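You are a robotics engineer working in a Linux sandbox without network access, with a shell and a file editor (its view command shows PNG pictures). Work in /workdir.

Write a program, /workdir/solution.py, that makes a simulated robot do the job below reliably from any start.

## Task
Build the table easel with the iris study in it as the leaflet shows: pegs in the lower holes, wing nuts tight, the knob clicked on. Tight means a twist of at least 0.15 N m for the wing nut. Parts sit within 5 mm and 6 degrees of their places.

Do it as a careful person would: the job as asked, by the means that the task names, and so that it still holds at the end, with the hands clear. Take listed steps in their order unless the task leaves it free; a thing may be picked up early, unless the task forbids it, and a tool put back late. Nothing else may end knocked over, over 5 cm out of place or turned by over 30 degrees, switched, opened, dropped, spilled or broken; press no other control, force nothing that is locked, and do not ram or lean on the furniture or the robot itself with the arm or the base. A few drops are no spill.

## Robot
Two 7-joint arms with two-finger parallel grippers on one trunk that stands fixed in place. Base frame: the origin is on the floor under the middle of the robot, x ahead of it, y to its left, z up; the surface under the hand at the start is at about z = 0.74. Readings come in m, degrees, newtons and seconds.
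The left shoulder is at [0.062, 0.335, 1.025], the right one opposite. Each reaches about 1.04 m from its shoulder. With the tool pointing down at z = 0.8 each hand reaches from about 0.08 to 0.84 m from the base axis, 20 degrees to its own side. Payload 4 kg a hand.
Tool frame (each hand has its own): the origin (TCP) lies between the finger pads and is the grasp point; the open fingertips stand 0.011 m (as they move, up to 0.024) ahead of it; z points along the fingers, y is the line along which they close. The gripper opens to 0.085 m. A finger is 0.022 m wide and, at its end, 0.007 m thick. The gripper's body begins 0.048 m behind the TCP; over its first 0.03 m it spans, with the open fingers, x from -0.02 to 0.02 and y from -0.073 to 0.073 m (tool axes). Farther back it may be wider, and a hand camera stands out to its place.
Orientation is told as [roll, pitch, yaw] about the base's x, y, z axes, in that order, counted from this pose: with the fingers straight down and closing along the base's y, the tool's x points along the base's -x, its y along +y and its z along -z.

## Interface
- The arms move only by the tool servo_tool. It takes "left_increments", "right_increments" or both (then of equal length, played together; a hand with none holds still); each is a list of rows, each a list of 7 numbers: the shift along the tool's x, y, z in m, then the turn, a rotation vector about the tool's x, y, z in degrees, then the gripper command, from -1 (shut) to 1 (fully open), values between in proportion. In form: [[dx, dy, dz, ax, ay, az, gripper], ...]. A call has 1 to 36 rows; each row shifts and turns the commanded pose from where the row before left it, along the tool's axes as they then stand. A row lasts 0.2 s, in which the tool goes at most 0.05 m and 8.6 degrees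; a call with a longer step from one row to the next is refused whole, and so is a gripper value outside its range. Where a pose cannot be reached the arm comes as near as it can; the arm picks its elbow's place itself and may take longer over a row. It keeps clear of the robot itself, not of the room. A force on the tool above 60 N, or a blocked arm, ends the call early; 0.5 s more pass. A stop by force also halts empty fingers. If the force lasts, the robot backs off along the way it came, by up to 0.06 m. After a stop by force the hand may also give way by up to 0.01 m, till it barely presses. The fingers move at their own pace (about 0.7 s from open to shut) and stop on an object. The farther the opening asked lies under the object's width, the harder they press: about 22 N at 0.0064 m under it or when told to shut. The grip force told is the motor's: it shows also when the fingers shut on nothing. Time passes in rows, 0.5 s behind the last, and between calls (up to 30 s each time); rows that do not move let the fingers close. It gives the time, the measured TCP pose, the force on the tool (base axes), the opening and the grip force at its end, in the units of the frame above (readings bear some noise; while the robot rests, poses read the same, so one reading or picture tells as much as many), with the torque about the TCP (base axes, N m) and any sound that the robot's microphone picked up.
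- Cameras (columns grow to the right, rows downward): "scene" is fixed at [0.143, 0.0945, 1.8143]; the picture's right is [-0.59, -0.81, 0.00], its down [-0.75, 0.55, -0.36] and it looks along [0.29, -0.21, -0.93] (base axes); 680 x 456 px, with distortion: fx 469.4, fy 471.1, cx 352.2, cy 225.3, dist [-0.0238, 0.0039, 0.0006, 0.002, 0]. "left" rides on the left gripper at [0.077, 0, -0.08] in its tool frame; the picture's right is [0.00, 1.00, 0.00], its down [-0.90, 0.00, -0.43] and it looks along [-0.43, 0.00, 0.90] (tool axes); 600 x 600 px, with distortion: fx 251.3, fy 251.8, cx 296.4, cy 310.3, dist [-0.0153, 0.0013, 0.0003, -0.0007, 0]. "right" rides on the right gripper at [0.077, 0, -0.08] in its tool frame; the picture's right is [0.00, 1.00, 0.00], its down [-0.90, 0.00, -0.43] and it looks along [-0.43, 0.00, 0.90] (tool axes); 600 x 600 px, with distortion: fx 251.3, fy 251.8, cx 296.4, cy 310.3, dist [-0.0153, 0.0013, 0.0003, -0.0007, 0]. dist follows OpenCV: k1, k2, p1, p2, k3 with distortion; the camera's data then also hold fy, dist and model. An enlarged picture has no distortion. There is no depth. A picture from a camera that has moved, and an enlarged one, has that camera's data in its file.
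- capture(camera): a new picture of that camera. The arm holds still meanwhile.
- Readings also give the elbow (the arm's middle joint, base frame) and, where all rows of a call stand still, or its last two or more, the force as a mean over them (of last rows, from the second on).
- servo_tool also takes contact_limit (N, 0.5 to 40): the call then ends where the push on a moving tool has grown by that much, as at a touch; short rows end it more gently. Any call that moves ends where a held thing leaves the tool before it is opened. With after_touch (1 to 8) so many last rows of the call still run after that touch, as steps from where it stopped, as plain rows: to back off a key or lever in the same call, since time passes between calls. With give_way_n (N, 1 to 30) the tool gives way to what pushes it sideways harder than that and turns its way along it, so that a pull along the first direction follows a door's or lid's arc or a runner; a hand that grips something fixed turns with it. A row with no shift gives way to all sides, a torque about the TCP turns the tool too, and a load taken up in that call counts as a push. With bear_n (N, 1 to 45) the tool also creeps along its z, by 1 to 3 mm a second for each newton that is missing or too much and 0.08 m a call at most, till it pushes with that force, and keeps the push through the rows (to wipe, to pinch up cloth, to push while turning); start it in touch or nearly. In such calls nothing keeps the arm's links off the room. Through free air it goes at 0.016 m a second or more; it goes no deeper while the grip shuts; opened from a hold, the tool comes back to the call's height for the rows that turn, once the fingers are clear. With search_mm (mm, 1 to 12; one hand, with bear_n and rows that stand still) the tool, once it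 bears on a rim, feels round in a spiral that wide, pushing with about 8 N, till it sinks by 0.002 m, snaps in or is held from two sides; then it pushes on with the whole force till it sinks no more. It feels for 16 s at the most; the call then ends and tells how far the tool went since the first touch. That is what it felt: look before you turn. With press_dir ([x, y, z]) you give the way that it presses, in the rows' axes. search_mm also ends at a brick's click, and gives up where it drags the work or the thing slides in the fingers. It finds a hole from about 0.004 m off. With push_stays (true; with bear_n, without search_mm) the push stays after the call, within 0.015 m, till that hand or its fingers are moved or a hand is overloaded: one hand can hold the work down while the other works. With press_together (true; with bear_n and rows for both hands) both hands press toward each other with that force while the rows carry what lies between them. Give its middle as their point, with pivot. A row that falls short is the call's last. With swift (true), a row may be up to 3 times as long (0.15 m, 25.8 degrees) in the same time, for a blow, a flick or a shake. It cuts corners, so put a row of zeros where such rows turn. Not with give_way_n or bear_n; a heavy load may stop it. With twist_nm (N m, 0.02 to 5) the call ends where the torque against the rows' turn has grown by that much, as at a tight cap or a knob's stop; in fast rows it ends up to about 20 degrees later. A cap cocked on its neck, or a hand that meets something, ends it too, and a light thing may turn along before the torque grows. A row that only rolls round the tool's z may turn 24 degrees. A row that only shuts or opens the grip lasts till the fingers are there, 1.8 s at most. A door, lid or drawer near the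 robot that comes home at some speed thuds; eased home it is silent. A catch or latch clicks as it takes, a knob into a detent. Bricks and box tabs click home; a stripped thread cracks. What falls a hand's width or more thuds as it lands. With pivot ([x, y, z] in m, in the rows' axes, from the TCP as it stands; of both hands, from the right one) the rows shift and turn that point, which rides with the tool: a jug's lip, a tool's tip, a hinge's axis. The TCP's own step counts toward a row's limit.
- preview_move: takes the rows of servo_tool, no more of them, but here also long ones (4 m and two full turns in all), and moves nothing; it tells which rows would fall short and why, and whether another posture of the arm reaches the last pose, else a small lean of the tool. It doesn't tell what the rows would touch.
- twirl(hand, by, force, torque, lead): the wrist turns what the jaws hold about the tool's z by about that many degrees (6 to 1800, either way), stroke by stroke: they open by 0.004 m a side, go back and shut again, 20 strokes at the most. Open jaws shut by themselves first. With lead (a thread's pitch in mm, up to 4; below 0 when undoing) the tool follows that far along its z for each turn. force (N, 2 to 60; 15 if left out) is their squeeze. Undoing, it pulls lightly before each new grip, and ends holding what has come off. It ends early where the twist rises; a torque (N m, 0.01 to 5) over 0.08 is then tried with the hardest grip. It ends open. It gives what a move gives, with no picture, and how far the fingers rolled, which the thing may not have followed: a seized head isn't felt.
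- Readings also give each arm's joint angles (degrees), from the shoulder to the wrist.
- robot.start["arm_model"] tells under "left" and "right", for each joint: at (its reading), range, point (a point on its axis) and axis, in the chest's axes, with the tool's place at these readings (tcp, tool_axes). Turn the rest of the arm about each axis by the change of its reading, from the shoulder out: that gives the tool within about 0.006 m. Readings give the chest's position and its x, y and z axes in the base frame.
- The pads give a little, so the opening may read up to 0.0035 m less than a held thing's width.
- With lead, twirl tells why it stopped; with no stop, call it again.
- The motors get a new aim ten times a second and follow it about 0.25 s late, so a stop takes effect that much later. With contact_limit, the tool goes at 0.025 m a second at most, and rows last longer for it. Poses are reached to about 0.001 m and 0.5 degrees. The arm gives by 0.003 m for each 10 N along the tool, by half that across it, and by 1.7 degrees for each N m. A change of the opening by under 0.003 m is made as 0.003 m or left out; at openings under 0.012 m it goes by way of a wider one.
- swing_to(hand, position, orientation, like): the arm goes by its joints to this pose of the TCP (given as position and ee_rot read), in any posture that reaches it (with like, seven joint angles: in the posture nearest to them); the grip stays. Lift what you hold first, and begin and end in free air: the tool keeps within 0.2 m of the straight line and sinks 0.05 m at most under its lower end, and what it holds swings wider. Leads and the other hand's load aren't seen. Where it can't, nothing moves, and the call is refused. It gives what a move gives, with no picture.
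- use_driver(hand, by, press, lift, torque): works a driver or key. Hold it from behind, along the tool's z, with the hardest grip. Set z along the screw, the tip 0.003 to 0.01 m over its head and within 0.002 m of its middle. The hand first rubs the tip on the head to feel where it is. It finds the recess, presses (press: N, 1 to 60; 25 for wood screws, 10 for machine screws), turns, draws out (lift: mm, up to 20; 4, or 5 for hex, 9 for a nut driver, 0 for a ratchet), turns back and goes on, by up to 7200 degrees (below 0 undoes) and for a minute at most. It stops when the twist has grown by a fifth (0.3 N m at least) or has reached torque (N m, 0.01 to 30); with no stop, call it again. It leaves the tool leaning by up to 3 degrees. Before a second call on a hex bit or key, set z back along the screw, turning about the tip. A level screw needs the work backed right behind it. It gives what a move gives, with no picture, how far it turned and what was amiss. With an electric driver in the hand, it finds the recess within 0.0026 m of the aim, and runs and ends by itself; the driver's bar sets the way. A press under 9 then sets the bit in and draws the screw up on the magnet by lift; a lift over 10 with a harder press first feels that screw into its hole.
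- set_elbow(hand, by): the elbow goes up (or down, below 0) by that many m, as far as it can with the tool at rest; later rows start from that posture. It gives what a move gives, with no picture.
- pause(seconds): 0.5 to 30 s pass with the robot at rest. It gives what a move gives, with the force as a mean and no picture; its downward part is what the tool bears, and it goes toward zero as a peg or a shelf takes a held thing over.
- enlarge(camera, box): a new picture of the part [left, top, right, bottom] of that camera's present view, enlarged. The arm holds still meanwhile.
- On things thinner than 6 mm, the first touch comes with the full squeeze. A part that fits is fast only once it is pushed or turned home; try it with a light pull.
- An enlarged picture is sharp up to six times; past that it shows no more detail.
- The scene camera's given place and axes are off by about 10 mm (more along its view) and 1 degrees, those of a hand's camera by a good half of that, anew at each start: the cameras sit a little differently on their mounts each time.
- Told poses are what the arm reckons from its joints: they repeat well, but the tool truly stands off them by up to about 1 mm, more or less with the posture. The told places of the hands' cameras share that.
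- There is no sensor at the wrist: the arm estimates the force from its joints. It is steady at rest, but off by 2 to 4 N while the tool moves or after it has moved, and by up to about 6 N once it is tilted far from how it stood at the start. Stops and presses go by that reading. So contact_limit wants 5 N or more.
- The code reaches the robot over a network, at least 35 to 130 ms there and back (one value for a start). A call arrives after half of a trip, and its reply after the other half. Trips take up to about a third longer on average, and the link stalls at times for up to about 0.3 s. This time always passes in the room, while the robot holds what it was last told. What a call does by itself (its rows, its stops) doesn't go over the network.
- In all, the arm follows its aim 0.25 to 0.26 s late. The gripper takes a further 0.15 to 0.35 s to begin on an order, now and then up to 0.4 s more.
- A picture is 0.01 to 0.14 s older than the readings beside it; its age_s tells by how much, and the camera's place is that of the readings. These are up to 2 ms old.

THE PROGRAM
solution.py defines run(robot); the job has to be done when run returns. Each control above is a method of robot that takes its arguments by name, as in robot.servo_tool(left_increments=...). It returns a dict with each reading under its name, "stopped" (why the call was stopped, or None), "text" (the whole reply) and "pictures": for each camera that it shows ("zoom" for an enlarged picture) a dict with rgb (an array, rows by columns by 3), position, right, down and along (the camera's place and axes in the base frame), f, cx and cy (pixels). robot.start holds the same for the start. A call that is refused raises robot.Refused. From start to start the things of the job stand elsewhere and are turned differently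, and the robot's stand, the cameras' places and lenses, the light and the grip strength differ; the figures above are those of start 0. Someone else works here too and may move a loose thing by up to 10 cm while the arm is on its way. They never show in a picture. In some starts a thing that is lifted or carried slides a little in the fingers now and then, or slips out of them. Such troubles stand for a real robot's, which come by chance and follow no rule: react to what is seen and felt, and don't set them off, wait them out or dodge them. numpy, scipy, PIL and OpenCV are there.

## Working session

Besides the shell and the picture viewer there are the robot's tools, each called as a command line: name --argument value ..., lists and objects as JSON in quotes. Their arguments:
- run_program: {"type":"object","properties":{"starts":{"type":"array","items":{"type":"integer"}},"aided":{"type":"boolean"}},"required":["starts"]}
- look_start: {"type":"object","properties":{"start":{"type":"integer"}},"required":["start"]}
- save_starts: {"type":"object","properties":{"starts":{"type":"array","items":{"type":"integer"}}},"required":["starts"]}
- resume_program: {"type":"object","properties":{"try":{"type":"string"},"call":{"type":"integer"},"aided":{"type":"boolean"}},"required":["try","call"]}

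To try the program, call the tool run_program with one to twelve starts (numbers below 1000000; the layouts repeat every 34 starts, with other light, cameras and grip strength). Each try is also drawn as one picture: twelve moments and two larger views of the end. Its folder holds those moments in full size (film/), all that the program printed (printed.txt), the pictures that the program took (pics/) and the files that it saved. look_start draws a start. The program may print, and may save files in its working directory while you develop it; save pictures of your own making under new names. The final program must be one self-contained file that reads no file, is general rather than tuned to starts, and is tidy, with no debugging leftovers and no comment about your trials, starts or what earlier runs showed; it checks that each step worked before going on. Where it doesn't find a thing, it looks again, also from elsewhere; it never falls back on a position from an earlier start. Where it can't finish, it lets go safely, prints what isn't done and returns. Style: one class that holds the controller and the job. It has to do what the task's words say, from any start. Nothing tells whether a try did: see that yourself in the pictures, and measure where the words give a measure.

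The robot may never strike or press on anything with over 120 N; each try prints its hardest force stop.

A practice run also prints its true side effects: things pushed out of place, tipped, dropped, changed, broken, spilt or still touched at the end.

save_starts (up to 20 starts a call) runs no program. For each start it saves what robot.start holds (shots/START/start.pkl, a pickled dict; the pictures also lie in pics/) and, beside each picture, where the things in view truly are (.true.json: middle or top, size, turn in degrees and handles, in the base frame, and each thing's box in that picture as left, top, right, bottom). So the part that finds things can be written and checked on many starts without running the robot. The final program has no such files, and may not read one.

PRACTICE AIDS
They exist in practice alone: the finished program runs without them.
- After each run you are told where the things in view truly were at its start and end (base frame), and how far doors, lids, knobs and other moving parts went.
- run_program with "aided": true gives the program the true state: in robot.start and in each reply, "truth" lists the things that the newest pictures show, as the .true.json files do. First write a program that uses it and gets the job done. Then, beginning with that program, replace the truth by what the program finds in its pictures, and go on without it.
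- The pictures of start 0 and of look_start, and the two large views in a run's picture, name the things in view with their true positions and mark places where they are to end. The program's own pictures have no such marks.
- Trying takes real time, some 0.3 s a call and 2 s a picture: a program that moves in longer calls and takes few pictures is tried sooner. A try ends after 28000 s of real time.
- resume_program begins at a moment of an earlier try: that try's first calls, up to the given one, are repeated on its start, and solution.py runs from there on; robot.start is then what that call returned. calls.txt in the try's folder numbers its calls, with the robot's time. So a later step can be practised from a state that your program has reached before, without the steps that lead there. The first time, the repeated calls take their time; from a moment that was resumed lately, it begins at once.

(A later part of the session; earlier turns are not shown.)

```bash
cd /workdir; cat src/o_plan.py
```

```text
    # ------------------------------------------------------------ choosing grasps

    def obstacles(self, without=None):
        parts = [hull_at(part.sort, part.pose) for part in self.parts if part is not without and part.pose is not None]
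        return np.concatenate([*self.fixtures.values(), *self.ghosts, *parts])

    def standing(self, number):
        """The obstacles that cannot be cleared away when the step of this number is due."""
        boxes = [*self.fixtures.values()] + [hull_at(KINDS[step.name], self.site @ step.seat) for step in LEAFLET[:number]]
        study = self.parts[STUDY]
        return np.concatenate(boxes + ([hull_at(study.sort, study.pose)] if number < STUDY and study.pose is not None else []))

    def options(self, hand, sort, poses, index, fixed, leads=()):
        """Which of the grasps the hand can have on a part at the pose beside each, and at what cost.

        Without leads, the part goes straight up from the table and so does the empty hand. With them,
        it passes these offsets, and the empty hand may also draw back along the fingers.
        """
        grasps, arm = grasps_of(sort), hand.arm
        tools = poses @ grasps.tool[index]
        on_table, leads = not len(leads), np.array(leads if len(leads) else [LIFT * UP])
        wrists = tools[:, :3, 3] - tools[:, :3, 2] * arm.lengths[2] - arm.shoulder
        far = np.maximum(np.linalg.norm(wrists, axis=1), np.linalg.norm(wrists + leads[-1], axis=1))
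        which = np.nonzero((tools[:, 2, 2] < 0.3) & (far < 0.729))[0]
        boxes = placed(grasps.boxes[index[which]], tools[which])
        fine = (lowest(boxes[:, :4]) > self.height + FLOOR_ROOM) & (lowest(boxes[:, 4:]) > self.height + 0.004)
        which, boxes = which[fine], boxes[fine]

        def gaps(boxes, offsets, against, far):
            moving = boxes.copy()
            moving[:, :, 3] += np.reshape(offsets, (-1, 1, 3))
            return clearance(moving, against, far)

        gap = np.full((len(which), 2), np.inf)
        corners_of_way = np.vstack([np.zeros(3), leads])
        for a, b in zip(corners_of_way, leads):
            for offset in np.linspace(a, b, int(np.linalg.norm(b - a) / 0.022) + 2):
                fingers, body = gaps(boxes[:, :4], offset, fixed, 0.006), gaps(boxes[:, 4:], offset, fixed, 0.01)
                gap = np.minimum(gap, np.column_stack([fingers, body]))
                fine = gap.min(1) > 0.0008
                which, boxes, gap = which[fine], boxes[fine], gap[fine]
        own = placed(grasps.boxes[index[which]], grasps.tool[index[which]])
        exits = np.full((len(which), 3), np.nan)
        for way in ([UP * np.ones((len(which), 1))] if on_table else [UP * np.ones((len(which), 1)), -tools[which, :3, 2]]):
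            free = np.ones(len(which), bool)
            for length in np.array([0.2, 0.5, 1.0]) * LIFT:
                in_part = np.einsum('nji,nj->ni', poses[which, :3, :3], way * length)
                needed = 0.006 if length == LIFT else -0.0003
                free &= gaps(own, in_part, placed(sort.form.body, np.eye(4))[0], 0.007) > needed
                if not on_table:
                    free &= gaps(boxes, way * length, fixed, 0.002) > 0.0008
            exits[free] = way[free] * LIFT
        fine = np.isfinite(exits[:, 0])
        which, gap, exits = which[fine], gap[fine], exits[fine]
        joints = postures(arm, tools[which])
        cost, ends = strain(arm, joints), []
        for offset in [leads[-1]] + [exits] * (not on_table):
            there = tools[which]
            there[:, :3, 3] += offset
            ends.append(postures(arm, there))
            cost = np.where(np.abs(ends[-1] - joints).max(2) < 70, np.maximum(cost, strain(arm, ends[-1])), np.inf)
        best = np.argsort(cost, 1)[:, :8]
        cost = np.take_along_axis(cost, best, 1)
        cost += ((1 - gap / (0.006, 0.01)) ** 2 @ (1.5, 3) + 0.5 * (1 + tools[which, 2, 2]))[:, None]
        fine = np.isfinite(cost[:, 0])
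        return Record(hand=hand, which=which[fine], index=index[which][fine], pose=poses[which][fine], exit=exits[fine],
                      cost=cost[fine], joints=np.take_along_axis(ends[0], best[..., None], 1)[fine])

    def all_options(self, hand, sort, poses, index, fixed, leads=()):
        """The options for each of the grasps at each of the poses."""
        poses = np.reshape(poses, (-1, 4, 4))
        return self.options(hand, sort, np.repeat(poses, len(index), 0), np.tile(index, len(poses)), fixed, leads)

    def picks(self, part, fixed):
        """For each hand, the options for taking a part from where it lies; those like a grasp that failed cost more."""
        grasps = grasps_of(part.sort)
        found = [self.all_options(hand, part.sort, part.pose, np.arange(len(grasps.cost)), fixed) for hand in self.hands]
        for picks, (hand, tool) in itertools.product(found, part.shunned):
            unlike = (grasps.tool[picks.index] - tool)[:, :3] / (0.5, 0.5, 0.5, 0.025)
            picks.cost += (3 if hand is picks.hand else 1) * np.exp(-(unlike ** 2).sum((1, 2)))[:, None]
        return found

    def cheapest(self, part, picks, places, fixed, extra=None):
        """The best move that takes a part by one of the picks and sets it down by one of the places."""
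        hand, grasps = picks.hand, grasps_of(part.sort)
        row = np.full(len(grasps.cost), -1)
        row[picks.index] = np.arange(len(picks.index))
        k = np.nonzero(row[places.index] >= 0)[0]
        base = grasps.cost[places.index[k]] + (0 if extra is None else extra[k])
        order = np.argsort(base + places.cost[k, 0] + picks.cost[row[places.index[k]], 0])[:400]
        k, base = k[order], base[order]
        i = row[places.index[k]]
        a, b = np.nan_to_num(picks.joints[i][:, :, None]), np.nan_to_num(places.joints[k][:, None])
        cost = base[:, None, None] + picks.cost[i][:, :, None] + places.cost[k][:, None]
        cost = cost + np.abs(a - b).max(3) / 150 + 2 * (a[..., 5] * b[..., 5] < 0)
        cost += np.abs(a - self.joints(hand)).max(3) / 400
        for flat in np.argsort(cost, None)[:60]:
            n, p, q = np.unravel_index(flat, cost.shape)
            links = link_boxes(hand.arm, [a[n, p, 0], b[n, 0, q]])[:, 1:]
            if np.isfinite(cost[n, p, q]) and clearance(links, fixed).min() > 0.03 and lowest(links).min() > self.height + 0.03:
                grasp = picks.index[i[n]]
                return Record(part=part, hand=hand, tool=grasps.tool[grasp], width=grasps.width[grasp], pick=a[n, p, 0],
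                              place=b[n, 0, q], goal=places.pose[k[n]], exit=places.exit[k[n]], cost=cost[n, p, q],
                              step=None, lean=np.eye(4))
        return None

    @staticmethod
    def varied(sort, index, costs, *rests):
        """Some of the cheapest grasps, all unlike, that suit the part lying in each of these ways."""
        grasps = grasps_of(sort)
        index = index[np.argsort(grasps.cost[index] + costs)]
        for rest in rests:
            tools = rest @ grasps.tool[index]
            index = index[(lowest(placed(grasps.boxes[index], tools)) > FLOOR_ROOM) & (tools[:, 2, 2] < -0.1)]
        keys = np.round(np.hstack([grasps.tool[index, :3, 2] * 9, grasps.tool[index, :3, 1] * 9,
                                   grasps.tool[index, :3, 3] / 0.05]))
        return index[np.sort(np.unique(keys, axis=0, return_index=True)[1])][:24]

    def seatings(self, hand, step, fixed, index=None):
        """The options for setting a step's part in its seat in the easel."""
        sort, grasps = KINDS[step.name], grasps_of(KINDS[step.name])
        index = np.arange(len(grasps.cost)) if index is None else index
        index = index[grasps.cost[index] < WEAK]
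        if step.name == 'nut':
            index = index[grasps.width[index] < 0.02]
        if step.name == 'knob':
            index = index[grasps.tool[index, 2, 2] < -0.85][:400]
        for point in step.sights:
            tools = grasps.tool[index]
            seen = apply(inverse(CAMERA), np.einsum('nji,nj->ni', tools[:, :3, :3], point - tools[:, :3, 3]))
            beside = np.linalg.norm((tools @ CAMERA)[:, :2, 3], axis=1) > 0.045
            index = index[(seen[:, 1] < 0.58 * seen[:, 2]) & (seen[:, 1] > -seen[:, 2]) & beside]
        turns = np.array([turn('z', a) for a in range(0, 360, 15)]) if step.name == 'nut' else sort.alike
        return self.all_options(hand, sort, self.site @ step.seat @ turns, index, fixed, step.leads @ self.site[:3, :3].T)

    def spots(self, part, rest, fixed):
        """For one free spot on the table after another, the poses that the part may be laid in there."""
        xy = np.stack(np.meshgrid(np.arange(0.24, 0.9, 0.02), np.arange(-0.6, 0.5, 0.02)), -1).reshape(-1, 2)
        points = np.column_stack([xy, np.full(len(xy), self.height + 0.004)])
        fixed = np.concatenate([fixed, self.reserved] + [each.room for each in self.loose() if each is not part])
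        dots = placed(np.zeros((1, 3, 2)), np.array([shift(*p) for p in points]))
        room = np.minimum(clearance(dots, fixed, 0.07), self.within(points) - 0.03)
        cost = np.linalg.norm(xy - HANDY, axis=1) / 0.1 - room / 0.025 + np.where(room > 0.025, 0, np.inf)
        while np.isfinite(cost.min()):
            spot = xy[cost.argmin()]
            cost[np.linalg.norm(xy - spot, axis=1) < 0.03] = np.inf
            poses = np.array([shift(*spot, self.height) @ turn('z', yaw) @ rest for yaw in range(0, 360, 20)])
            gap = clearance(placed(part.sort.form.hull, poses), fixed, 0.03)
            edge = np.array([self.within(apply(pose, corners(part.sort.form.bounds))).min() for pose in poses])
            fine = (gap > 0.016) & (edge > 0.015)
            if fine.any():
                yield poses[fine], (0.03 - gap[fine]) / 0.02

    def within(self, points):
        """How far points lie inside the table's edges."""
        local = apply(inverse(self.table.pose), points)
        return np.min([local[..., 0], self.table.depth - local[..., 0], -local[..., 1]], 0)

    def direct_move(self, part, step, picks, fixed):
        """The best move that takes a part straight to its seat."""
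        moves = [self.cheapest(part, pick, self.seatings(pick.hand, step, fixed, pick.index), fixed) for pick in picks]
        move = min(filter(None, moves), key=lambda move: move.cost, default=None)
        if move:
            move.step, move.turn = step, rigid(inverse(self.site @ step.seat) @ move.goal)
        return move

    def next_move(self, part, step):
        """The move that seats a part or, if there is no good one, lays it down so that there will be one."""
        fixed = self.obstacles(part)
        picks = self.picks(part, fixed)
        direct = self.direct_move(part, step, picks, fixed)
        if step.name == 'study' or direct and direct.cost < 6 + 3 * part.layings:
            return direct
        staged = self.staging(part, step, picks, fixed, fixed)
        return direct if direct and (not staged or staged.cost + 1 > direct.cost) else staged

    def clearing(self, part):
        """The move that lays a part aside for later."""
        fixed, number = self.obstacles(part), self.last_use(part)
        later = np.concatenate([fixed, self.standing(number)])
        return None if number == STUDY else self.staging(part, LEAFLET[number], self.picks(part, fixed), fixed, later)

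    @staticmethod
    def last_use(part):
        return max(number for number, step in enumerate(LEAFLET) if step.name == part.name)

    def staging(self, part, step, picks, fixed, later):
        """The best move to a spot on the table from which the part gets on to its seat, among the later obstacles."""
        sort, grasps = part.sort, grasps_of(part.sort)
        every = np.arange(len(grasps.cost))
        seatings = [self.seatings(hand, step, later, every) for hand in self.hands]
        layings = sorted(sort.layings, key=lambda laying: -round(3 * laying[0][2, :3] @ step.seat[2, :3]))
        for rank, (rest, lean) in enumerate(layings):
            firsts = [(pick, self.varied(sort, pick.index, pick.cost[:, 0], rest @ lean)) for pick in picks]
            seconds = []
            for seating in seatings:
                costs = np.full(len(every), np.inf)
                np.minimum.at(costs, seating.index, grasps.cost[seating.index] + seating.cost[:, 0])
                seconds.append((seating.hand, self.varied(sort, seating.index, seating.cost[:, 0], rest), costs))
            if rank and not any(len(index) for _, index, _ in seconds):
                seconds = [(hand, self.varied(sort, every, 0, rest, layings[0][0]), grasps.cost + 3) for hand in self.hands]
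            firsts, seconds = ([entry for entry in entries if len(entry[1])] for entries in (firsts, seconds))
            best, found = None, 0
            for poses, crowding in itertools.islice(self.spots(part, rest, later), 30) if firsts and seconds else ():
                then = np.full(len(poses), np.inf)
                for hand, index, costs in seconds:
                    again = self.all_options(hand, sort, poses, index, later)
                    np.minimum.at(then, again.which // len(index), costs[again.index] + again.cost[:, 0])
                fine = np.isfinite(then)
                for pick, index in firsts if fine.any() else ():
                    places = self.all_options(pick.hand, sort, poses[fine] @ lean, index, fixed)
                    move = self.cheapest(part, pick, places, fixed, (then + crowding)[fine][places.which // len(index)])
                    if move:
                        found += 1
                        best = move if best is None or move.cost < best.cost else best
                if best and best.cost < 4 + 0.5 * found:
                    break
            if best:
                best.lean = lean
                return best
        return None

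    def pick_cost(self, sort, pose, fixed):
        """What it would cost to take a part that lies so among these obstacles."""
        grasps, least = grasps_of(sort), np.inf
        for picks in (self.all_options(hand, sort, pose, np.arange(len(grasps.cost)), fixed) for hand in self.hands):
            cost = grasps.cost[picks.index, None] + picks.cost
            best = np.unravel_index(np.argsort(cost, None)[:200], cost.shape)
            links = link_boxes(picks.hand.arm, np.nan_to_num(picks.joints[best]))[:, 1:]
            least = min(least, cost[best][clearance(links, fixed) > 0.04].min(initial=np.inf))
        return least

    def is_hemmed_in(self, part):
        """Whether a loose part lies where the easel is to stand, or so that it would be hard to take later."""
        key = np.round(np.array([part.pose, self.site]) / 0.01).tobytes()
        if part.hemmed[0] != key:
            gap = clearance(hull_at(part.sort, part.pose)[None], placed(EASEL_ROOM, self.site)[0])[0]
            now, later = (self.pick_cost(part.sort, part.pose, self.standing(n)) for n in (0, self.last_use(part)))
            part.hemmed = key, gap < 0.006 or later > max(now + 0.8, 3.5) or np.isinf(later)
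        return part.hemmed[1]

    def making_room(self, part, attempt, depth=1):
        """The move that clears away a loose part without which the attempt would find a move for this one."""
        others = [each for each in self.loose() if each is not part and each.name != 'study' and each.layings < 4]
        others.sort(key=lambda each: np.linalg.norm(self.centre(each) - self.centre(part)))
        homes = [each.pose for each in others]
        for absent in [[each] for each in others] + [others]:
            for each in absent:
                each.pose = None
            move = attempt()
            for each, home in zip(others, homes):
                each.pose = home
            if move:
                hands = placed(hand_boxes(move.width, FINGER_ROOM), np.array([part.pose, move.goal]) @ move.tool)
                part.room = np.concatenate([*hands, grown(hull_at(part.sort, move.goal), 0.02)])
                for each in absent:
                    if len(absent) == 1 or clearance(hull_at(each.sort, each.pose)[None], part.room)[0] < 0.005:
                        move = self.clearing(each) or depth and self.making_room(each, lambda: self.clearing(each), 0)
                        if move:
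                            return move
        return None

    def shoving(self, part):
        """The move that pushes a part along the table with the shut fingertips, toward where it is easier to take."""
        fixed, standing, shut, best = self.obstacles(part), self.standing(self.done), hand_boxes(0.0), None
        tools = np.array([turn('z', yaw) @ turn('y', lean) @ turn('z', roll) @ frame(FINGERS_DOWN) for yaw, lean, roll
                          in itertools.product(range(0, 360, 15), (0, 15, 25, 35, 45, 60), range(0, 360, 45))])
        tools[:, :2, 3] = self.centre(part)[:2] - tools[:, :2, 2] * fingertip(0.0)
        tools[:, 2, 3] = self.height + 0.002 - lowest(placed(shut, tools))
        tools = tools[lowest(placed(shut[:4], tools)) < self.height + 0.004]
        for yaw in range(0, 360, 20):
            along, starts, ahead = turn('z', yaw)[:3, 0], tools.copy(), {}
            for length in (0.025, 0.04, 0.06, 0.09, 0.12):
                slide = np.array([moved(part.pose, along * (length + more)) for more in (-0.01, 0, 0.012)])
                if (clearance(placed(part.sort.form.hull, slide), fixed).min() < 0.006
                        or self.within(apply(slide[-1], corners(part.sort.form.bounds))).min() < 0.04):
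                    break
                room = clearance(placed(part.sort.form.hull, slide[1]), standing, 0.15)[0]
                costs = [self.pick_cost(part.sort, slide[1], boxes) for boxes in (fixed, standing)]
                ahead[length] = min(costs[0], costs[1] + 4, 25) - 30 * room
            near = np.arange(len(starts))
            for _ in range(60 if ahead else 0):
                near = near[clearance(placed(shut, starts[near]), hull_at(part.sort, part.pose), 0.006) < 0.005]
                starts[near, :3, 3] -= 0.003 * along
            starts = starts[clearance(placed(shut, starts), fixed, 0.004) > 0.003]
            for length in ahead if len(starts) else ():
                then = min(cost + 60 * (far - length) + 10 * far for far, cost in ahead.items() if far >= length)
                offsets = [LIFT * UP, 0.03 * UP, *np.outer(np.linspace(0, length, 6), along)]
                ways = np.array([shift(*offset) @ starts for offset in offsets])
                ways = ways[:, np.min([clearance(placed(shut, poses), fixed, 0.004) for poses in ways], 0) > 0.003]
                for hand in self.hands if ways.size else ():
                    first, *others = (postures(hand.arm, ways[k]) for k in (0, 2, -1))
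                    cost = np.max([strain(hand.arm, q) + 99 * ~(np.abs(q - first).max(2) < 60) for q in (first, *others)], 0)
                    cost += (then + 3 * np.maximum(-ways[0, :, :3, 2] @ along, 0) + ways[0, :, 2, 2])[:, None]
                    i, k = np.unravel_index(cost.argmin(), cost.shape)
                    if cost[i, k] < (best.cost if best else 50):
                        best = Record(part=part, hand=hand, way=ways[[0, 2, -1], i], pick=first[i, k], tool=None,
                                      goal=moved(part.pose, length * along), cost=cost[i, k])
        return best

    def plan(self):
        """The next move: one that makes room where room is needed, else one that brings the step's part on."""
        step = LEAFLET[self.done]
        hemmed = sorted(filter(self.is_hemmed_in, self.loose()), key=lambda part: part.name != step.name)
        own = [part for part in hemmed[:1] if part.name == step.name]
        move = first_of(self.clearing(part) for part in hemmed[len(own):] if part.layings < 3)
        stuck = [part for part in hemmed if part.sort.small and part.shoves < 4
                 and np.isinf(self.pick_cost(part.sort, part.pose, self.standing(self.done)))]
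        move = move or first_of(map(self.shoving, stuck))
        if move:
            return move
        twins = [part for part in self.loose() if part.name == step.name]
        moves = [move for move in (self.next_move(part, step) for part in twins) if move]
        if moves:
            return min(moves, key=lambda move: move.cost + 2 * (move.step is None) - 9 * any(move.part is p for p in own))
        move = (first_of(self.making_room(part, lambda: self.next_move(part, step)) for part in twins)
                or first_of(self.shoving(part) for part in twins + hemmed if part.shoves < 5 and part.name != 'study'))
        if move is None:
            for part in twins:
                self.disbelieve(part)
            raise Trouble(f'there is no way to bring the {step.name} to its seat')
        return move

    # ------------------------------------------------------------ choosing the site

    def from_above(self, point, headings, fixed, opening, rolls=(-180, 180)):
        """The best hand, pose and posture for having the fingertips straight down on a point; None if there is none."""
        poses = np.array([shift(*point) @ turn('z', yaw) @ frame(FINGERS_DOWN) @ shift(0, 0, -fingertip(0.01))
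                          for yaw in headings])
        blocked = clearance(placed(hand_boxes(opening)[2:], poses), fixed) < 0.002
        best = Record(cost=np.inf)
        for hand in self.hands:
            joints = postures(hand.arm, shift(0, 0, 0.025) @ poses)
            cost = strain(hand.arm, joints) + np.abs(np.nan_to_num(joints) - self.joints(hand)).max(2) / 200
            roll = joints[..., 6] * hand.arm.signs[6]
            cost[blocked[:, None] | (roll < rolls[0]) | (roll > rolls[1])] = np.inf
            i, k = np.unravel_index(cost.argmin(), cost.shape)
            if cost[i, k] < best.cost:
                best = Record(cost=cost[i, k], hand=hand, pose=poses[i], joints=joints[i, k])
        return best if np.isfinite(best.cost) else None

    def rehearse(self, budget):
        """What building at the site would cost, as far as the budget goes, and the boxes that the hands would need."""
        total, zones = 0.0, [placed(EASEL_ROOM, self.site)[0]]
        for number in (15, 10, 11, STUDY, 8, 5, 6, 12, 7, 14, 9, 3, 4, 1, 2):
            step, fixed = LEAFLET[number], self.standing(number)
            grasps, part = grasps_of(KINDS[step.name]), self.parts[number]
            if number == STUDY and part.pose is not None:
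                move = self.direct_move(part, step, self.picks(part, fixed), fixed)
                total += 0.3 * move.cost if move else 30
                continue
            good = np.nonzero(grasps.cost < 1.6)[0]
            seatings = [self.seatings(hand, step, fixed, good[::1 + len(good) // 1300 * 2]) for hand in self.hands]
            costs = np.concatenate([grasps.cost[each.index] + each.cost[:, 0] for each in seatings])
            total += 0.3 * np.sort(costs)[:6].mean() if len(costs) else 30
            if len(costs):
                index, pose = (np.concatenate([getattr(each, field) for each in seatings])[costs.argmin()]
                               for field in ('index', 'pose'))
                zones.append(placed(grasps.boxes[index], pose @ grasps.tool[index])[0])
            if step.name == 'peg':
                total += 4 * (self.peg_pusher(number, PEG_DIPS[2], self.standing(0)) is None)
            if step.name in ('nut', 'knob'):
                point = apply(self.site, (step.seat[0, 3], 0, KNOB_TOP if step.name == 'knob' else PADDLE_HEIGHT))
                stand = self.from_above(point, range(0, 360, 45), fixed, CLEAR_OF_WINGS)
                total += 0.5 * stand.cost if stand else 30
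            if total > budget:
                break
        zones = np.concatenate(zones)
        return total, zones[lowest(zones[:, None]) < self.height + 0.06]

    def sites(self):
        """Yields the places where the easel might stand, each with the cost of getting the sole there and making room."""
        sole = self.parts[0]
        others = [hull_at(part.sort, part.pose) for part in self.loose() if part is not sole]

        def in_the_way(poses):
            return sum(clearance(placed(EASEL_ROOM, poses), boxes, 0.01) < 0.006 for boxes in others)

        for pose in sole.pose @ sole.sort.alike if sole.pose[2, 2] > 0.9 else ():
            room = clearance(placed(EASEL_ROOM, pose), self.standing(0))[0]
            if room > 0.012:
                yield pose, 0.8 * in_the_way(pose)[0] + 2 * (room < 0.025)
        poses = np.array([shift(x, y, self.height) @ turn('z', yaw) for x in np.arange(0.36, 0.64, 0.025)
                          for y in np.arange(-0.45, 0.25, 0.025) for yaw in range(-180, 1, 15)])
        poses = poses[[self.within(apply(pose, corners(block(214, (-88, 78), 0)))).min() > 0.03 for pose in poses]]
        room = clearance(placed(EASEL_ROOM, poses), self.standing(0), 0.12)
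        effort = 2.5 + 0.8 * in_the_way(poses)
        promise = effort + np.linalg.norm(poses[:, :2, 3] - HANDY, axis=1) / 0.12 - room / 0.05 - poses[:, 0, 1]
        promise[room < 0.03] = np.inf
        for _ in range(8):
            if np.isfinite(promise.min()):
                best = promise.argmin()
                yield poses[best], effort[best]
                promise[np.abs((poses - poses[best]) / (0.6, 0.6, 0.6, 0.06)).max((1, 2)) < 1] = np.inf

    def choose_site(self):
        """Settles where the easel will stand: where the sole lies, unless another place is worth the work."""
        best = Record(cost=np.inf)
        for self.site, effort in self.sites():
            cost, zones = self.rehearse(best.cost - effort)
            if cost + effort < best.cost:
                best = Record(cost=cost + effort, site=self.site, zones=zones)
        self.site, self.reserved, sole = best.site, best.zones, self.parts[0]
        if min(np.abs(self.site - pose).max() for pose in sole.pose @ sole.sort.alike) < 1e-6:
            sole.pose, self.done = self.site, 1
```

```bash
cd /workdir; cat src/r_survey.py; grep -n -B14 -A6 "upright slipped" runs/045_start19/printed.txt | cut -c1-200
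```

```text
    # ------------------------------------------------------------ surveying the room

    def resting_place(self, hand):
        """A pose and posture beside the trunk in which the arm hides little of the table from the scene camera."""
        side, choices = np.sign(hand.arm.shoulder[1]), []
        watched = apply(inverse(self.scene.pose), plane_grid(self.middle, 0.45, 0.03))
        for angle in (15, 40, 65, 90):
            place = hand.arm.shoulder + apply(turn('z', side * angle), (0.33, 0, 0.09))
            poses = np.array([pose_from_reading(place, (0, 0, side * (angle + yaw))) for yaw in (-30, 10, 50, 90)])
            joints = postures(hand.arm, poses)
            cost = strain(hand.arm, joints) + np.abs(np.nan_to_num(joints) - self.joints(hand)).max(2) / 300
            for i, k in zip(*np.unravel_index(np.argsort(cost, None)[:4], cost.shape)):
                if np.isfinite(cost[i, k]):
                    mask = silhouette(self.scene, as_blockers(self.arm_boxes(hand, joints[i, k]), 0.0))
                    hides = np.nanmean(look_up(self.scene, mask, watched))
                    choices.append(Record(pose=poses[i], joints=joints[i, k],
                                          cost=cost[i, k] + 12 * hides + abs(angle - 30) / 150))
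        return min(choices, key=lambda choice: choice.cost)

    def park(self, hand):
        if apart(self.tool(hand), hand.rest.pose)[0] > 0.02:
            self.travel(hand, hand.rest.pose, hand.rest.joints)

    def bring(self, hand, pose, joints):
        """Takes a hand to a pose over the table, with the other one out of the way."""
        self.park(self.other(hand))
        self.travel(hand, pose, joints)

    def read_room(self, view):
        """Finds the table's edges and the leaflet in a view; tells whether they showed well."""
        corner, lengths = table_corner(view, self.middle, np.arange(-60, 91))
        spots = plane_grid(self.middle, 0.7, 0.01).reshape(-1, 3)
        local = apply(inverse(corner), spots)
        yaws = heading(corner[:3, 0]) - 90 + np.arange(-36, 37, 2.0)
        board, score = best_places(view, tone_map(view, 'paper') / 0.25, board_outline(),
                                   spots[(local[:, 0] > 0.25) & (local[:, 1] < -0.1)], yaws, 1)[0]
        depth = apply(inverse(corner), board[:3, 3])[0] + 0.19
        self.table = Record(pose=corner, depth=depth)
        self.fixtures['leaflet'] = np.concatenate([placed(block(440, (-8, 30), (-10, 310))[None], board @ BOARD_LEAN)[0],
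                                                   placed(block(440, (60, 260), (0, 100))[None], board)[0]])
        self.fixtures['wall'] = placed(block((0, 500), 3000, (-700, 1500))[None], corner @ shift(depth))[0]
        return lengths[0] > 0.25 and lengths[1] > 0.1 and score > 0.5

    def stuff(self, view, tone, without=None):
        """The map of a view that shows where there is such stuff, with the things that are known blanked out."""
        if tone not in view.maps:
            view.maps[tone] = foreground(view, tone, as_blockers(self.fixtures['leaflet'], -0.005), self.height)
        covered = silhouette(view, as_blockers(self.fixtures.get('rack', ()), -0.002))
        for part in self.parts:
            if part is not without and part.pose is not None:
                if view.maps.get(id(part), [None])[0] is not part.pose:
                    view.maps[id(part)] = part.pose, silhouette(view, [(part.sort.form.solids, part.pose, -0.001)])
                covered |= view.maps[id(part)][1]
        return np.where(covered, np.nan, view.maps[tone])

    def guesses(self, view, name, any_way):
        """Yields the poses in which the outline of a kind of part shows on the table in a view."""
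        sort = KINDS[name]
        stuff, points = self.stuff(view, sort.tone), plane_grid(self.middle, 0.75, 0.003)
        for rest in sort.rests if any_way else sort.rests[:1]:
            rest = moved(rest, RACK_FLOOR * UP) if name == 'study' and rest[2, 2] > 0.9 else rest
            outline = outline_of(sort, rest)
            tops = apply(inverse(view.pose), points + outline.points[:, :2, 2].max() * UP)
            spots = points[ndimage.binary_dilation(look_up(view, stuff, tops) > 0.4, iterations=4)]
            spots = spots[self.within(spots) > 0]
            pace = np.clip(np.degrees(0.007 / np.ptp(outline.points[..., :2], axis=(0, 1)).max()), 2, 15)
            yaws = np.arange(0, 360 if sort.small else 180, pace)
            for place, score in best_places(view, stuff, outline, spots, yaws, 6) if len(spots) else ():
                if score > 0.35:
                    yield place @ rest
                    yield flipped(sort, place @ rest)

    def rated(self, name, pose, views, sag=0.0, without=None):
        """A part fitted to the views from this pose on, with a mark up to 1 for how well it shows in the best two."""
        sort = KINDS[name]
        guess = Record(name=name, sort=sort, pose=pose)
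        spread = (3, 3, sag, 0, 0, min(0.4 / np.ptp(sort.form.bounds, axis=1).max(), 12))
        rolls = bool(name == 'nut' and abs(pose[2, 2]) < 0.2)
        groups = [([guess], shift(*self.centre(guess)), spread)] + [([guess], pose, (0, 0, 0, 0, 0, 15))] * rolls
        result = self.adjust(views, groups, 0.005, without=without)
        guess.pose, marks = result.poses[id(guess)], []
        outline = outline_of(sort, guess.pose)
        for view, (count, share) in zip(views, result.support):
            contrast, sight = stands_out(view, self.stuff(view, sort.tone, without), outline)
            if count > 8 and sight > 0.45:
                marks.append(0.6 * share + 0.4 * contrast - 0.3 * max(0.8 - sight, 0))
        guess.mark, guess.sighted = float(np.mean(sorted(marks)[-2:] or [0])), bool(marks)
        guess.share, guess.score = result.share, result.score
        guess.pose = unrolled(guess.pose, pose) if rolls else guess.pose
        sight = self.centre(guess) - views[0].pose[:3, 3]
        guess.pose = moved(guess.pose, sight * (pose[2, 3] - guess.pose[2, 3]) / sight[2])
        return guess

    def likeliest(self, part, views, sag=0.0):
        """Of the ways in which a part may lie within its outline, the one that the views bear out best."""
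        first = self.rated(part.name, part.pose, views, sag, part)
        for offset in np.array([(1, 0, 0), (0, 1, 0), (-1, 0, 0), (0, -1, 0)]) * 0.004 if first.share < 0.8 else ():
            other = self.rated(part.name, moved(part.pose, offset), views, sag, part)
            first = other if other.score > first.score + 2 + 0.1 * abs(first.score) else first
        guesses = [first] + [self.rated(part.name, pose, views, sag, part) for pose in lookalikes(part.sort, first.pose)[1:]]
        for guess in guesses:
            if part.name == 'study':
                guess.score = 10 * sum(painted(view, guess.pose) for view in views)
            elif part.name == 'upright':
                guess.score += 20 * sum(bored(view, guess.pose) for view in views)
            elif guess.pose[2, :3] @ part.sort.rests[0][2, :3] < -0.9:
                guess.score -= 0.2 * abs(guess.score)
            guess.expected = guess is first
        return max(guesses, key=lambda guess: guess.score + guess.expected * (3 + 0.1 * abs(guess.score)))

    def detect(self, view, views, least, any_way=False, sag=0.0):
        """Looks in a view for the parts that are missing, the large ones first, and takes those that the views bear out."""
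        for small in (False, True):
            names = {part.name for part in self.missing() if part.sort.small == small}
            found = [self.rated(name, pose, [view], sag) for name in sorted(names) for pose in self.guesses(view, name, any_way)]
            found = [self.rated(guess.name, guess.pose, views, sag) for guess in found if guess.mark > least - 0.12]
            for guess, (name, place) in itertools.product(found, self.mirages):
                guess.mark -= 0.1 * (guess.name == name and np.linalg.norm(self.centre(guess) - place) < 0.008)
            for guess in sorted(found, key=lambda guess: -guess.mark):
                part = next((part for part in self.missing() if part.name == guess.name), None)
                taken = np.concatenate([hull_at(each.sort, each.pose) for each in self.parts
                                        if each.pose is not None] + [self.fixtures['leaflet']])
                if part and guess.mark > least and clearance(placed(guess.sort.form.hull, guess.pose), taken)[0] > -0.003:
                    part.pose, part.last = guess.pose, None
                    part.pose = self.likeliest(part, views, sag).pose
                    if part.name == 'study' and part.pose[2, 2] > 0.9:
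                        self.fixtures['rack'] = placed(RACK[None], part.pose)[0]

    def find_room(self):
        """Looks till the table's edges and the leaflet show well, and returns the view that shows them."""
        for hand in (None, None, *self.hands):
            spot = hand and self.viewpoint([hand], self.middle, 0.5, (), (20, 40))
            if spot:
                self.bring(hand, spot.pose, spot.joints)
            view = self.picture(hand)
            if self.read_room(view):
                return view
        raise Trouble('the table and the leaflet cannot be made out')

    def survey(self):
        """Finds the table, the leaflet and the parts, and how the cameras sit on their mounts."""
        self.fixtures['unseen'] = placed(block((250, 1500), 3000, (0, 940))[None], np.eye(4))[0]
        for hand in self.hands:
            hand.rest = self.resting_place(hand)
        for hand in self.hands:
            self.park(hand)
        overview = self.find_room()
        self.fixtures['unseen'] = placed(block((250, 1500), 3000, (0, 880))[None], np.eye(4))[0]
        tiles = [self.picture(None, apply(self.table.pose @ shift(0.22, y), corners(block(480, 420, (0, 50)))))
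                 for y in (-0.17, -0.42, -0.67)]
        views = []
        for hand in self.hands:
            out = (self.middle - hand.arm.shoulder) * (1, 1, 0)
            point = self.middle - unit(out) * max(np.linalg.norm(out) - 0.58, 0)
            views += self.look_around([hand], point, 0.33, ((0, 20), (0, 20), (40,)))
        for view in views:
            if sum(not part.sort.small for part in self.loose()) < 4:
                self.detect(view, [view], 0.7, sag=8)
        if sum(not part.sort.small for part in self.loose()) < 3:
            raise Trouble('too few parts are in sight')
        self.calibrate(views + tiles, True)
        for part in self.loose():
            self.lose(part)
        self.fixtures.pop('rack', None)
        overview.pose = overview.told @ (overview.hand.mount if overview.hand else self.scene_mount)
        self.read_room(overview)
        for least, view in itertools.product((0.75, 0.65), tiles + views):
            self.detect(view, views + tiles, least)
        self.calibrate(views + tiles, False)
        self.search()
        del self.fixtures['unseen']

    def outlooks(self, near):
        """Yields views from one place after another, first of the table round a point and then of all the rest."""
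        for hand in self.hands:
            if apart(self.tool(hand), hand.rest.pose)[0] > 0.02:
                yield self.picture(hand)
        for hand in self.hands:
            self.park(hand)
        yield self.picture(None, near + corners(block(400, 400, (0, 50))))
        yield from self.look_around(self.hands, near, 0.3, ((0, 20), (20, 40)))
        points = apply(self.table.pose, [(x, y, 0) for x in (0.12, 0.36) for y in np.arange(-0.12, -1.0, -0.22)])
        points = sorted(points, key=lambda point: np.linalg.norm(point - near))
        for hand in self.hands:
            self.park(hand)
        for point in points:
            yield self.picture(None, point + corners(block(340, 340, (0, 50))))
        for point in points:
            yield from self.look_around(self.hands, point, 0.3)

    def search(self):
        """Looks for the missing parts, in whatever way they may lie."""
        near = next((part.last for part in self.missing() if part.last is not None), self.middle)
        views = []
        for view in self.outlooks(np.array([*near[:2], self.height])) if self.missing() else ():
            views = [view, *views[:3]]
            self.detect(view, views, 0.72 if len(views) < 4 else 0.66, any_way=True)
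            if not self.missing():
                break
        for part in self.missing():
            part.last, self.mirages = None, []
        self.ghosts = []

    def verify(self, view, parts, least):
        """Makes sure that a view shows the loose parts that it should, and measures those seen from close by."""
        for part in parts:
            guess = self.rated(part.name, part.pose, [view], without=part)
            if guess.sighted and guess.mark < least:
                self.lose(part)
            elif view.hand and (guess.mark > 0.65 or not guess.sighted and guess.share > 0.7):
                part.pose = guess.pose
        gone = next((part for part in parts if part.pose is None), None)
        if gone:
            raise Trouble(f'the {gone.name} is not where it was')

    def look_over(self, hand, part):
        """Measures a lying part and its neighbours from close by; tells whether it lies the way it was thought to."""
        view = self.picture(hand, apply(part.pose, corners(part.sort.form.bounds + (-0.025, 0.025))))
        near = [each for each in self.loose() if each is not part and each.name != 'study'
                and clearance(hull_at(each.sort, each.pose)[None], hull_at(part.sort, part.pose))[0] < 0.04]
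        guess = self.likeliest(part, [view])
        if (guess.mark if guess.sighted else guess.share) < 0.5:
            self.disbelieve(part)
            raise Trouble(f'the {part.name} is not where it was')
        part.pose = guess.pose
        self.verify(view, near, 0.35)
        return guess.expected

    def glance(self):
        """Makes sure with the scene camera that nobody has moved a loose part."""
        parts = self.loose()
        points = np.concatenate([apply(part.pose, corners(part.sort.form.bounds)) for part in parts])
        self.verify(self.picture(None, points), parts, 0.3)
90-[242 #142]   insight [20.05 22.9 ]
91-[243 #144]   meas insert off [-1.16 -0.69 45.59] [-0.1   0.18  0.38] part [185.     0.91] mates [51.    0.82] F [ 0.2 -2.1  2.7]
92-[247 #147]   drive upright offset [0. 0.] is [-0.12  0.14] aim-tool [ 0.05 -0.2 ] true [-0.53 -0.27]
93-[250 #148]     call servo_tool ['push', 'push'] F [ 0.7 -1.2  5.8] stopped in row 11 (right hand): the force on the tool changed by as mu [] []
94-[250 #148]   push drive left 2.42 F [ 0.7 -1.2  5.8]
95-[250 #149]   meas drive off [-0.27 -0.01  0.12] [ 0.04 -0.04  0.47] part [148.     0.91] mates [29.   0.9] F [ 0.7 -1.2  5.8]
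96-[254 #152]   seated True upright [131.     0.91] [ 0.47  0.59 -0.01] [ 0.29  0.06 -0.62] true [ 1.29  0.12 -0.23]
97-[254 #152] PLAN 4 upright right stage 4.94 w 18 (0.862,-0.306,0.767) tilt 45 dir 61 camup 0.7 | (0.507,-0.040,0.767) tilt 45 dir 50 camup 0.7 cpu 1.1
98-[267 #155]   look upright mark 0.95 True share 1.0 scores [120, 70, 33, 59] up [ 0. -1.  0.] moved [-1.25  0.  ] 0.07 true [ 1.4 -0.8  0. ]
99-[267 #155]   verify right 
100-[267 #156]   verify scene upright 0.83, peg 0.86, peg 0.55, trough 0.79, ledge 0.89, rail 0.77, nut 0.87, nut 0.91, mast 0.97, study 0.76, clamp 0.89, (knob 1.00)
101-[274 #160]     swing 2 right [-14.  77.  -2.  26. -44.  71.  88.] -> [ 29.  17.   9. 123. -94.  23. 114.] load
102-[276 #161]     call swing_to ['travel', 'swing', 'swing'] F [1.5 0.6 3.2] stopped (right hand): the held thing left the tool; the commanded pose ['heard: thud'] []
103-[276 #161]   LOSE upright feel_load
104:With 4 parts in place: the upright slipped out of the fingers.
105-[276 #162]   detect right 0.72 [] cpu 0.12
106-[283 #164]   detect scene 0.72 [] cpu 1.01
107-[290 #167]     swing 2 right [ 33.  62.  58.  39. -48.  74. -91.] -> [ 16.  50.   0.  53.   6.  58. -18.] 
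108-[295 #169]   detect right 0.72 [] cpu 1.32
109-[295 #169]   detect right 0.66 [] cpu 1.42
110-[295 #169]     swing 2 right [ 16.  50.   1.  53.   5.  58. -18.] -> [  38.   16.  100.   93.  -15.   90. -128.] 
```

```bash
cd /workdir; cat src/e_find.py
```

```text
# ---------------------------------------------------------------- finding things in a picture

TONES = {'light': 0.15, 'dark': -0.3, 'brass': 0.0, 'paper': 0.8}
BOARD = shape([block(420, (0, 3), (0, 297))])
BOARD_LEAN = turn('x', -30)


def silhouette(view, things):
    """The pixels that the things, each (boxes, pose, slack), cover."""
    mask = np.zeros(view.size[::-1], np.uint8)
    for boxes, pose, slack in things:
        for box in boxes:
            seen = apply(inverse(view.pose) @ pose, corners(np.linspace(box[:, 0] + slack, box[:, 1] - slack, 4, axis=1)))
            uv = np.clip(pixels(view, seen[seen[:, 2] > 0.01]), -1e4, 1e4)
            if len(uv) > 2:
                cv2.fillConvexPoly(mask, cv2.convexHull(uv.round().astype(np.int32)), 1)
    return mask > 0


def tone_map(view, tone, covered=()):
    """How much each pixel looks like this stuff rather than the grey table: its warmth and a share of its brightness."""
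    image = cv2.GaussianBlur(view.image.astype(np.float32), (0, 0), 0.7) + 8
    tones = np.log(image[..., 0] / image[..., 2]) + TONES[tone] * np.log(image.mean(2))
    return np.where(silhouette(view, [*view.blockers, *covered]), np.nan, tones)


def foreground(view, tone, covered, height):
    """From 0 where a pixel shows the bare table to 1 where it shows such stuff; NaN where it is covered."""
    tones = tone_map(view, tone, covered)
    width = int(0.1 * view.f / np.linalg.norm(on_plane(view, view.centre, height) - view.pose[:3, 3])) + 9
    smooth = cv2.medianBlur(np.nan_to_num(tones, nan=9), 5)
    bare = np.minimum(ndimage.grey_opening(smooth, width), np.percentile(smooth, 15) + 0.3)
    return np.clip((tones - bare - 0.12) / 0.28, 0, 1)


def look_up(view, image, seen):
    """The image's values at points that are given in the camera's frame; NaN outside of it."""
    uv = pixels(view, seen).astype(np.float32).reshape(-1, 2)
    rows = np.resize(uv, (len(uv) // 1000 + 1, 1000, 2))
    values = cv2.remap(np.asarray(image, np.float32), rows, None, cv2.INTER_NEAREST, borderValue=np.nan)
    return values.ravel()[:len(uv)].reshape(seen.shape[:-1])


def probes(points, sides):
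    """Sets of two points on a thing and two beside it, in an order that goes round its sides; each side weighs alike."""
    sides = np.array(sides)
    counts = np.bincount(sides)[sides]
    rank = np.array([(sides[:i] == side).sum() for i, side in enumerate(sides)])
    order = np.argsort(rank, kind='stable')
    return Record(points=np.array(points)[order], weights=1 / counts[order] / len(set(sides)))


def outline_of(sort, pose):
    """The probes round a part that lies in this pose."""
    upward = np.abs(pose[2, :3]).argmax()
    across = np.delete(np.arange(3), upward)
    boxes = sort.form.hull[:, [*across, upward]]
    boxes = boxes[np.ptp(boxes[:, :2], axis=2).min(1) > 0.0061]
    points, sides = [], []
    for (side, (axis, end)), box in itertools.product(enumerate(itertools.product((0, 1), (0, 1))), boxes):
        count = int(np.ptp(box[1 - axis]) / 0.022) + 2
        for share in 0.5 + ((0.25 + 0.618 * np.arange(count)) % 1 - 0.5) * (1 - 1 / count):
            rim, out = np.zeros(2), np.eye(2)[axis] * (2 * end - 1)
            rim[axis], rim[1 - axis] = box[axis, end], box[1 - axis, 0] + share * np.ptp(box[1 - axis])
            inner, outer = rim - (0.002 if sort.small else 0.003) * out, rim + 0.0035 * out
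            under, beside = (boxes[((p > boxes[:, :2, 0] - 0.001) & (p < boxes[:, :2, 1] + 0.001)).all(1)]
                             for p in (inner, outer))
            if not len(beside):
                low, top = under[:, 2, 0].min(), under[:, 2, 1].max()
                points.append([(*inner, top - 0.003), (*inner, low + 0.003), (*outer, top), (*outer, low)])
                sides.append(side)
    return probes(apply(pose, np.array(points)[..., np.argsort([*across, upward])]), sides)


def flipped(sort, pose):
    """The pose of a lying part, turned end for end within its outline."""
    points = apply(inverse(pose), outline_of(sort, pose).points).reshape(-1, 3)
    return about(apply(pose, (points.min(0) + points.max(0)) / 2), turn('z', 180)) @ pose


def lookalikes(sort, pose):
    """The pose of a lying part, and the others with much the same outline: rolled, turned over or end for end."""
    rests, poses = sorted(sort.rests, key=lambda rest: -rest[2, :3] @ pose[2, :3]), []
    for rest in rests:
        facing, other = rest[2, :3] @ rests[0][2, :3], pose @ inverse(rests[0]) @ rest
        for each in [other] * bool(facing > 0.75) if sort.small else [other, flipped(sort, other)] * bool(abs(facing) > 0.75):
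            if all(apart(each @ alike, known)[1] > 10 for known in poses for alike in sort.alike):
                poses.append(each)
    angles = [90] if sort is KINDS['upright'] else range(30, 180, 30) if sort is KINDS['nut'] and pose[2, 2] > 0.9 else []
    return poses + [each @ turn('z', angle) for each in poses for angle in angles]


def bored(view, pose):
    """Counts the holes that a view shows on an upright where this pose has them, less the places that belie it."""
    verdict, light = 0.0, np.where(silhouette(view, view.blockers), np.nan, cv2.blur(view.image[..., 0], (3, 3)))
    for angle in range(0, 360, 90):
        face = inverse(view.pose) @ pose @ turn('z', angle) @ shift(0, 0.009)
        line = look_up(view, light, apply(face, np.outer(np.arange(178) * MM, UP)))
        for middle in (58, 86) if -unit(face[:3, 3] + 0.07 * face[:3, 2]) @ face[:3, 1] > 0.45 else ():
            around = line[middle - 13:middle + 14]
            if np.isfinite(around).all():
                dark = around[8:-8].min() < 0.6 * min(np.median(around[:5]), np.median(around[-5:]))
                verdict += (1 if dark else -0.5) * (-1 if angle % 180 else 1)
    return verdict


def painted(view, pose):
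    """Above 0 if the view shows the irises on the front of the study or none on its back; below 0 the other way round."""
    verdict, image = 0.0, view.image.astype(np.float32) + 8
    violet = np.where(silhouette(view, view.blockers), np.nan, np.log(image[..., 2] / image[..., 1]))
    x, z = np.meshgrid(np.linspace(-0.04, 0.04, 30), np.linspace(0.03, 0.135, 40))
    for side in (-1, 1):
        face = apply(inverse(view.pose) @ pose, np.stack([x, np.full(x.shape, side * 0.006), z], -1))
        facing = -side * unit(face.mean((0, 1))) @ (inverse(view.pose) @ pose)[:3, 1]
        values = look_up(view, violet, face)
        if facing > 0.15 and np.isfinite(values).mean() > 0.7:
            verdict -= side * facing * np.clip((values > np.nanmedian(values) + 0.3).mean() / 0.04 - 1, -0.5, 1)
    return verdict


def board_outline():
    """The probes round the leaflet."""
    points, sides = [], []
    for side, out in enumerate(np.array([(0, 0, -1), (-1, 0, 0), (1, 0, 0), (0, 0, 1)])):
        for share in (np.arange(9) * 0.618 + 0.5) % 1 * 1.8 - 0.9:
            rim = BOARD.middle + (out + share * out[::-1]) * np.ptp(BOARD.bounds, axis=1) / 2
            points.append(apply(BOARD_LEAN, rim + np.array([[-0.012], [-0.012], [0.014], [0.014]]) * out))
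            sides.append(side)
    return probes(points, sides)


def contrasts(values):
    """How well each probe stands out, up to 1; NaN where it is out of sight."""
    inner = np.fmin(values[..., 0], values[..., 1])
    return np.clip(inner - np.fmin(values[..., 2], values[..., 3]), -0.5, 1)


def stands_out(view, stuff, outline):
    """How well a thing's outline shows in a map of its stuff, and the share of it that is in sight."""
    found = contrasts(look_up(view, stuff, apply(inverse(view.pose), outline.points)))
    sight = outline.weights @ np.isfinite(found)
    return float(outline.weights @ np.nan_to_num(found) / max(sight, 1e-6)), float(sight)


def best_places(view, stuff, outline, spots, yaws, count):
    """The poses, at the spots and headings, in which a thing's outline shows best in a map of its stuff, with scores."""
    to_camera = inverse(view.pose)
    turns = np.array([turn('z', yaw) for yaw in yaws])
    offsets = np.einsum('ij,njk,pqk->pnqi', to_camera[:3, :3], turns[:, :3, :3], outline.points).astype(np.float32)
    origins = apply(to_camera, spots).astype(np.float32)
    filled = sum(np.nan_to_num(look_up(view, stuff, origins[:, None] + offset[:, 0]), nan=0.6) for offset in offsets[:6])
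    spot, yaw = np.divmod(np.argsort(-filled, None)[:max(filled.size // 6, 5000)], len(yaws))
    scores = np.zeros(len(spot))
    for k, (offset, weight) in enumerate(zip(offsets, outline.weights)):
        scores += weight * np.nan_to_num(contrasts(look_up(view, stuff, origins[spot, None] + offset[yaw])))
        if k % 4 == 3 or k == len(offsets) - 1:
            best = np.argsort(-scores)[:max(len(scores) // 5, 3000)]
            spot, yaw, scores = spot[best], yaw[best], scores[best]
    places = []
    while len(scores) and len(places) < count:
        turned = (yaws[yaw] - yaws[yaw[0]] + 180) % 360 - 180
        near = (np.linalg.norm(spots[spot] - spots[spot[0]], axis=1) < 0.015) & (np.abs(turned) < 40)
        good = near & (scores > scores[0] - 0.03)
        places.append((shift(*spots[spot[good]].mean(0)) @ turn('z', yaws[yaw[0]] + turned[good].mean()), float(scores[0])))
        spot, yaw, scores = spot[~near], yaw[~near], scores[~near]
    return places


def plane_grid(middle, radius, pace):
    """A square of points round a point, at its height."""
    steps = np.arange(-int(radius / pace), int(radius / pace) + 1) * pace
    return middle + np.stack([*np.meshgrid(steps, steps, indexing='ij'), np.zeros((len(steps),) * 2)], -1)


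def table_corner(view, middle, yaws, pace=0.005):
    """The pose of the table's front left corner, x toward the back, and how long its two edges were seen.

    They are the lines, at one of the headings, along which the grey top meets the warm floor.
    """
    points = plane_grid(middle, 0.9, pace)
    warmth = look_up(view, tone_map(view, 'brass'), apply(inverse(view.pose), points))
    grey = np.nanpercentile(warmth[np.linalg.norm(points - middle, axis=2) < 0.3], 30)
    bare = np.where(np.isnan(warmth), np.nan, ndimage.grey_opening(np.nan_to_num(warmth - grey, nan=-9), 9))
    half, best = len(points) // 2, (0.0, np.eye(4), (0.0, 0.0))

    def votes(inside, outside):
        return np.nan_to_num(np.clip((outside - inside) / 0.4 - 0.5, 0, 1) * (np.abs(inside) < 0.4))

    for yaw in yaws:
        turned = cv2.warpAffine(bare, cv2.getRotationMatrix2D((half, half), -yaw, 1), bare.shape,
                                flags=cv2.INTER_NEAREST, borderValue=np.nan)
        fronts = ndimage.uniform_filter1d(votes(turned[4:half], turned[:half - 4]).sum(1), 3)
        front = fronts.argmax() + 2
        lefts = ndimage.uniform_filter1d(votes(turned[front:, half:-4], turned[front:, half + 4:]).sum(0), 3)
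        corner = shift(*middle) @ turn('z', yaw) @ shift((front - half) * pace, (lefts.argmax() + 2) * pace)
        best = max(best, (fronts.max() + lefts.max(), corner, (fronts.max() * pace, lefts.max() * pace)),
                   key=lambda entry: entry[0])
    return best[1:]
```

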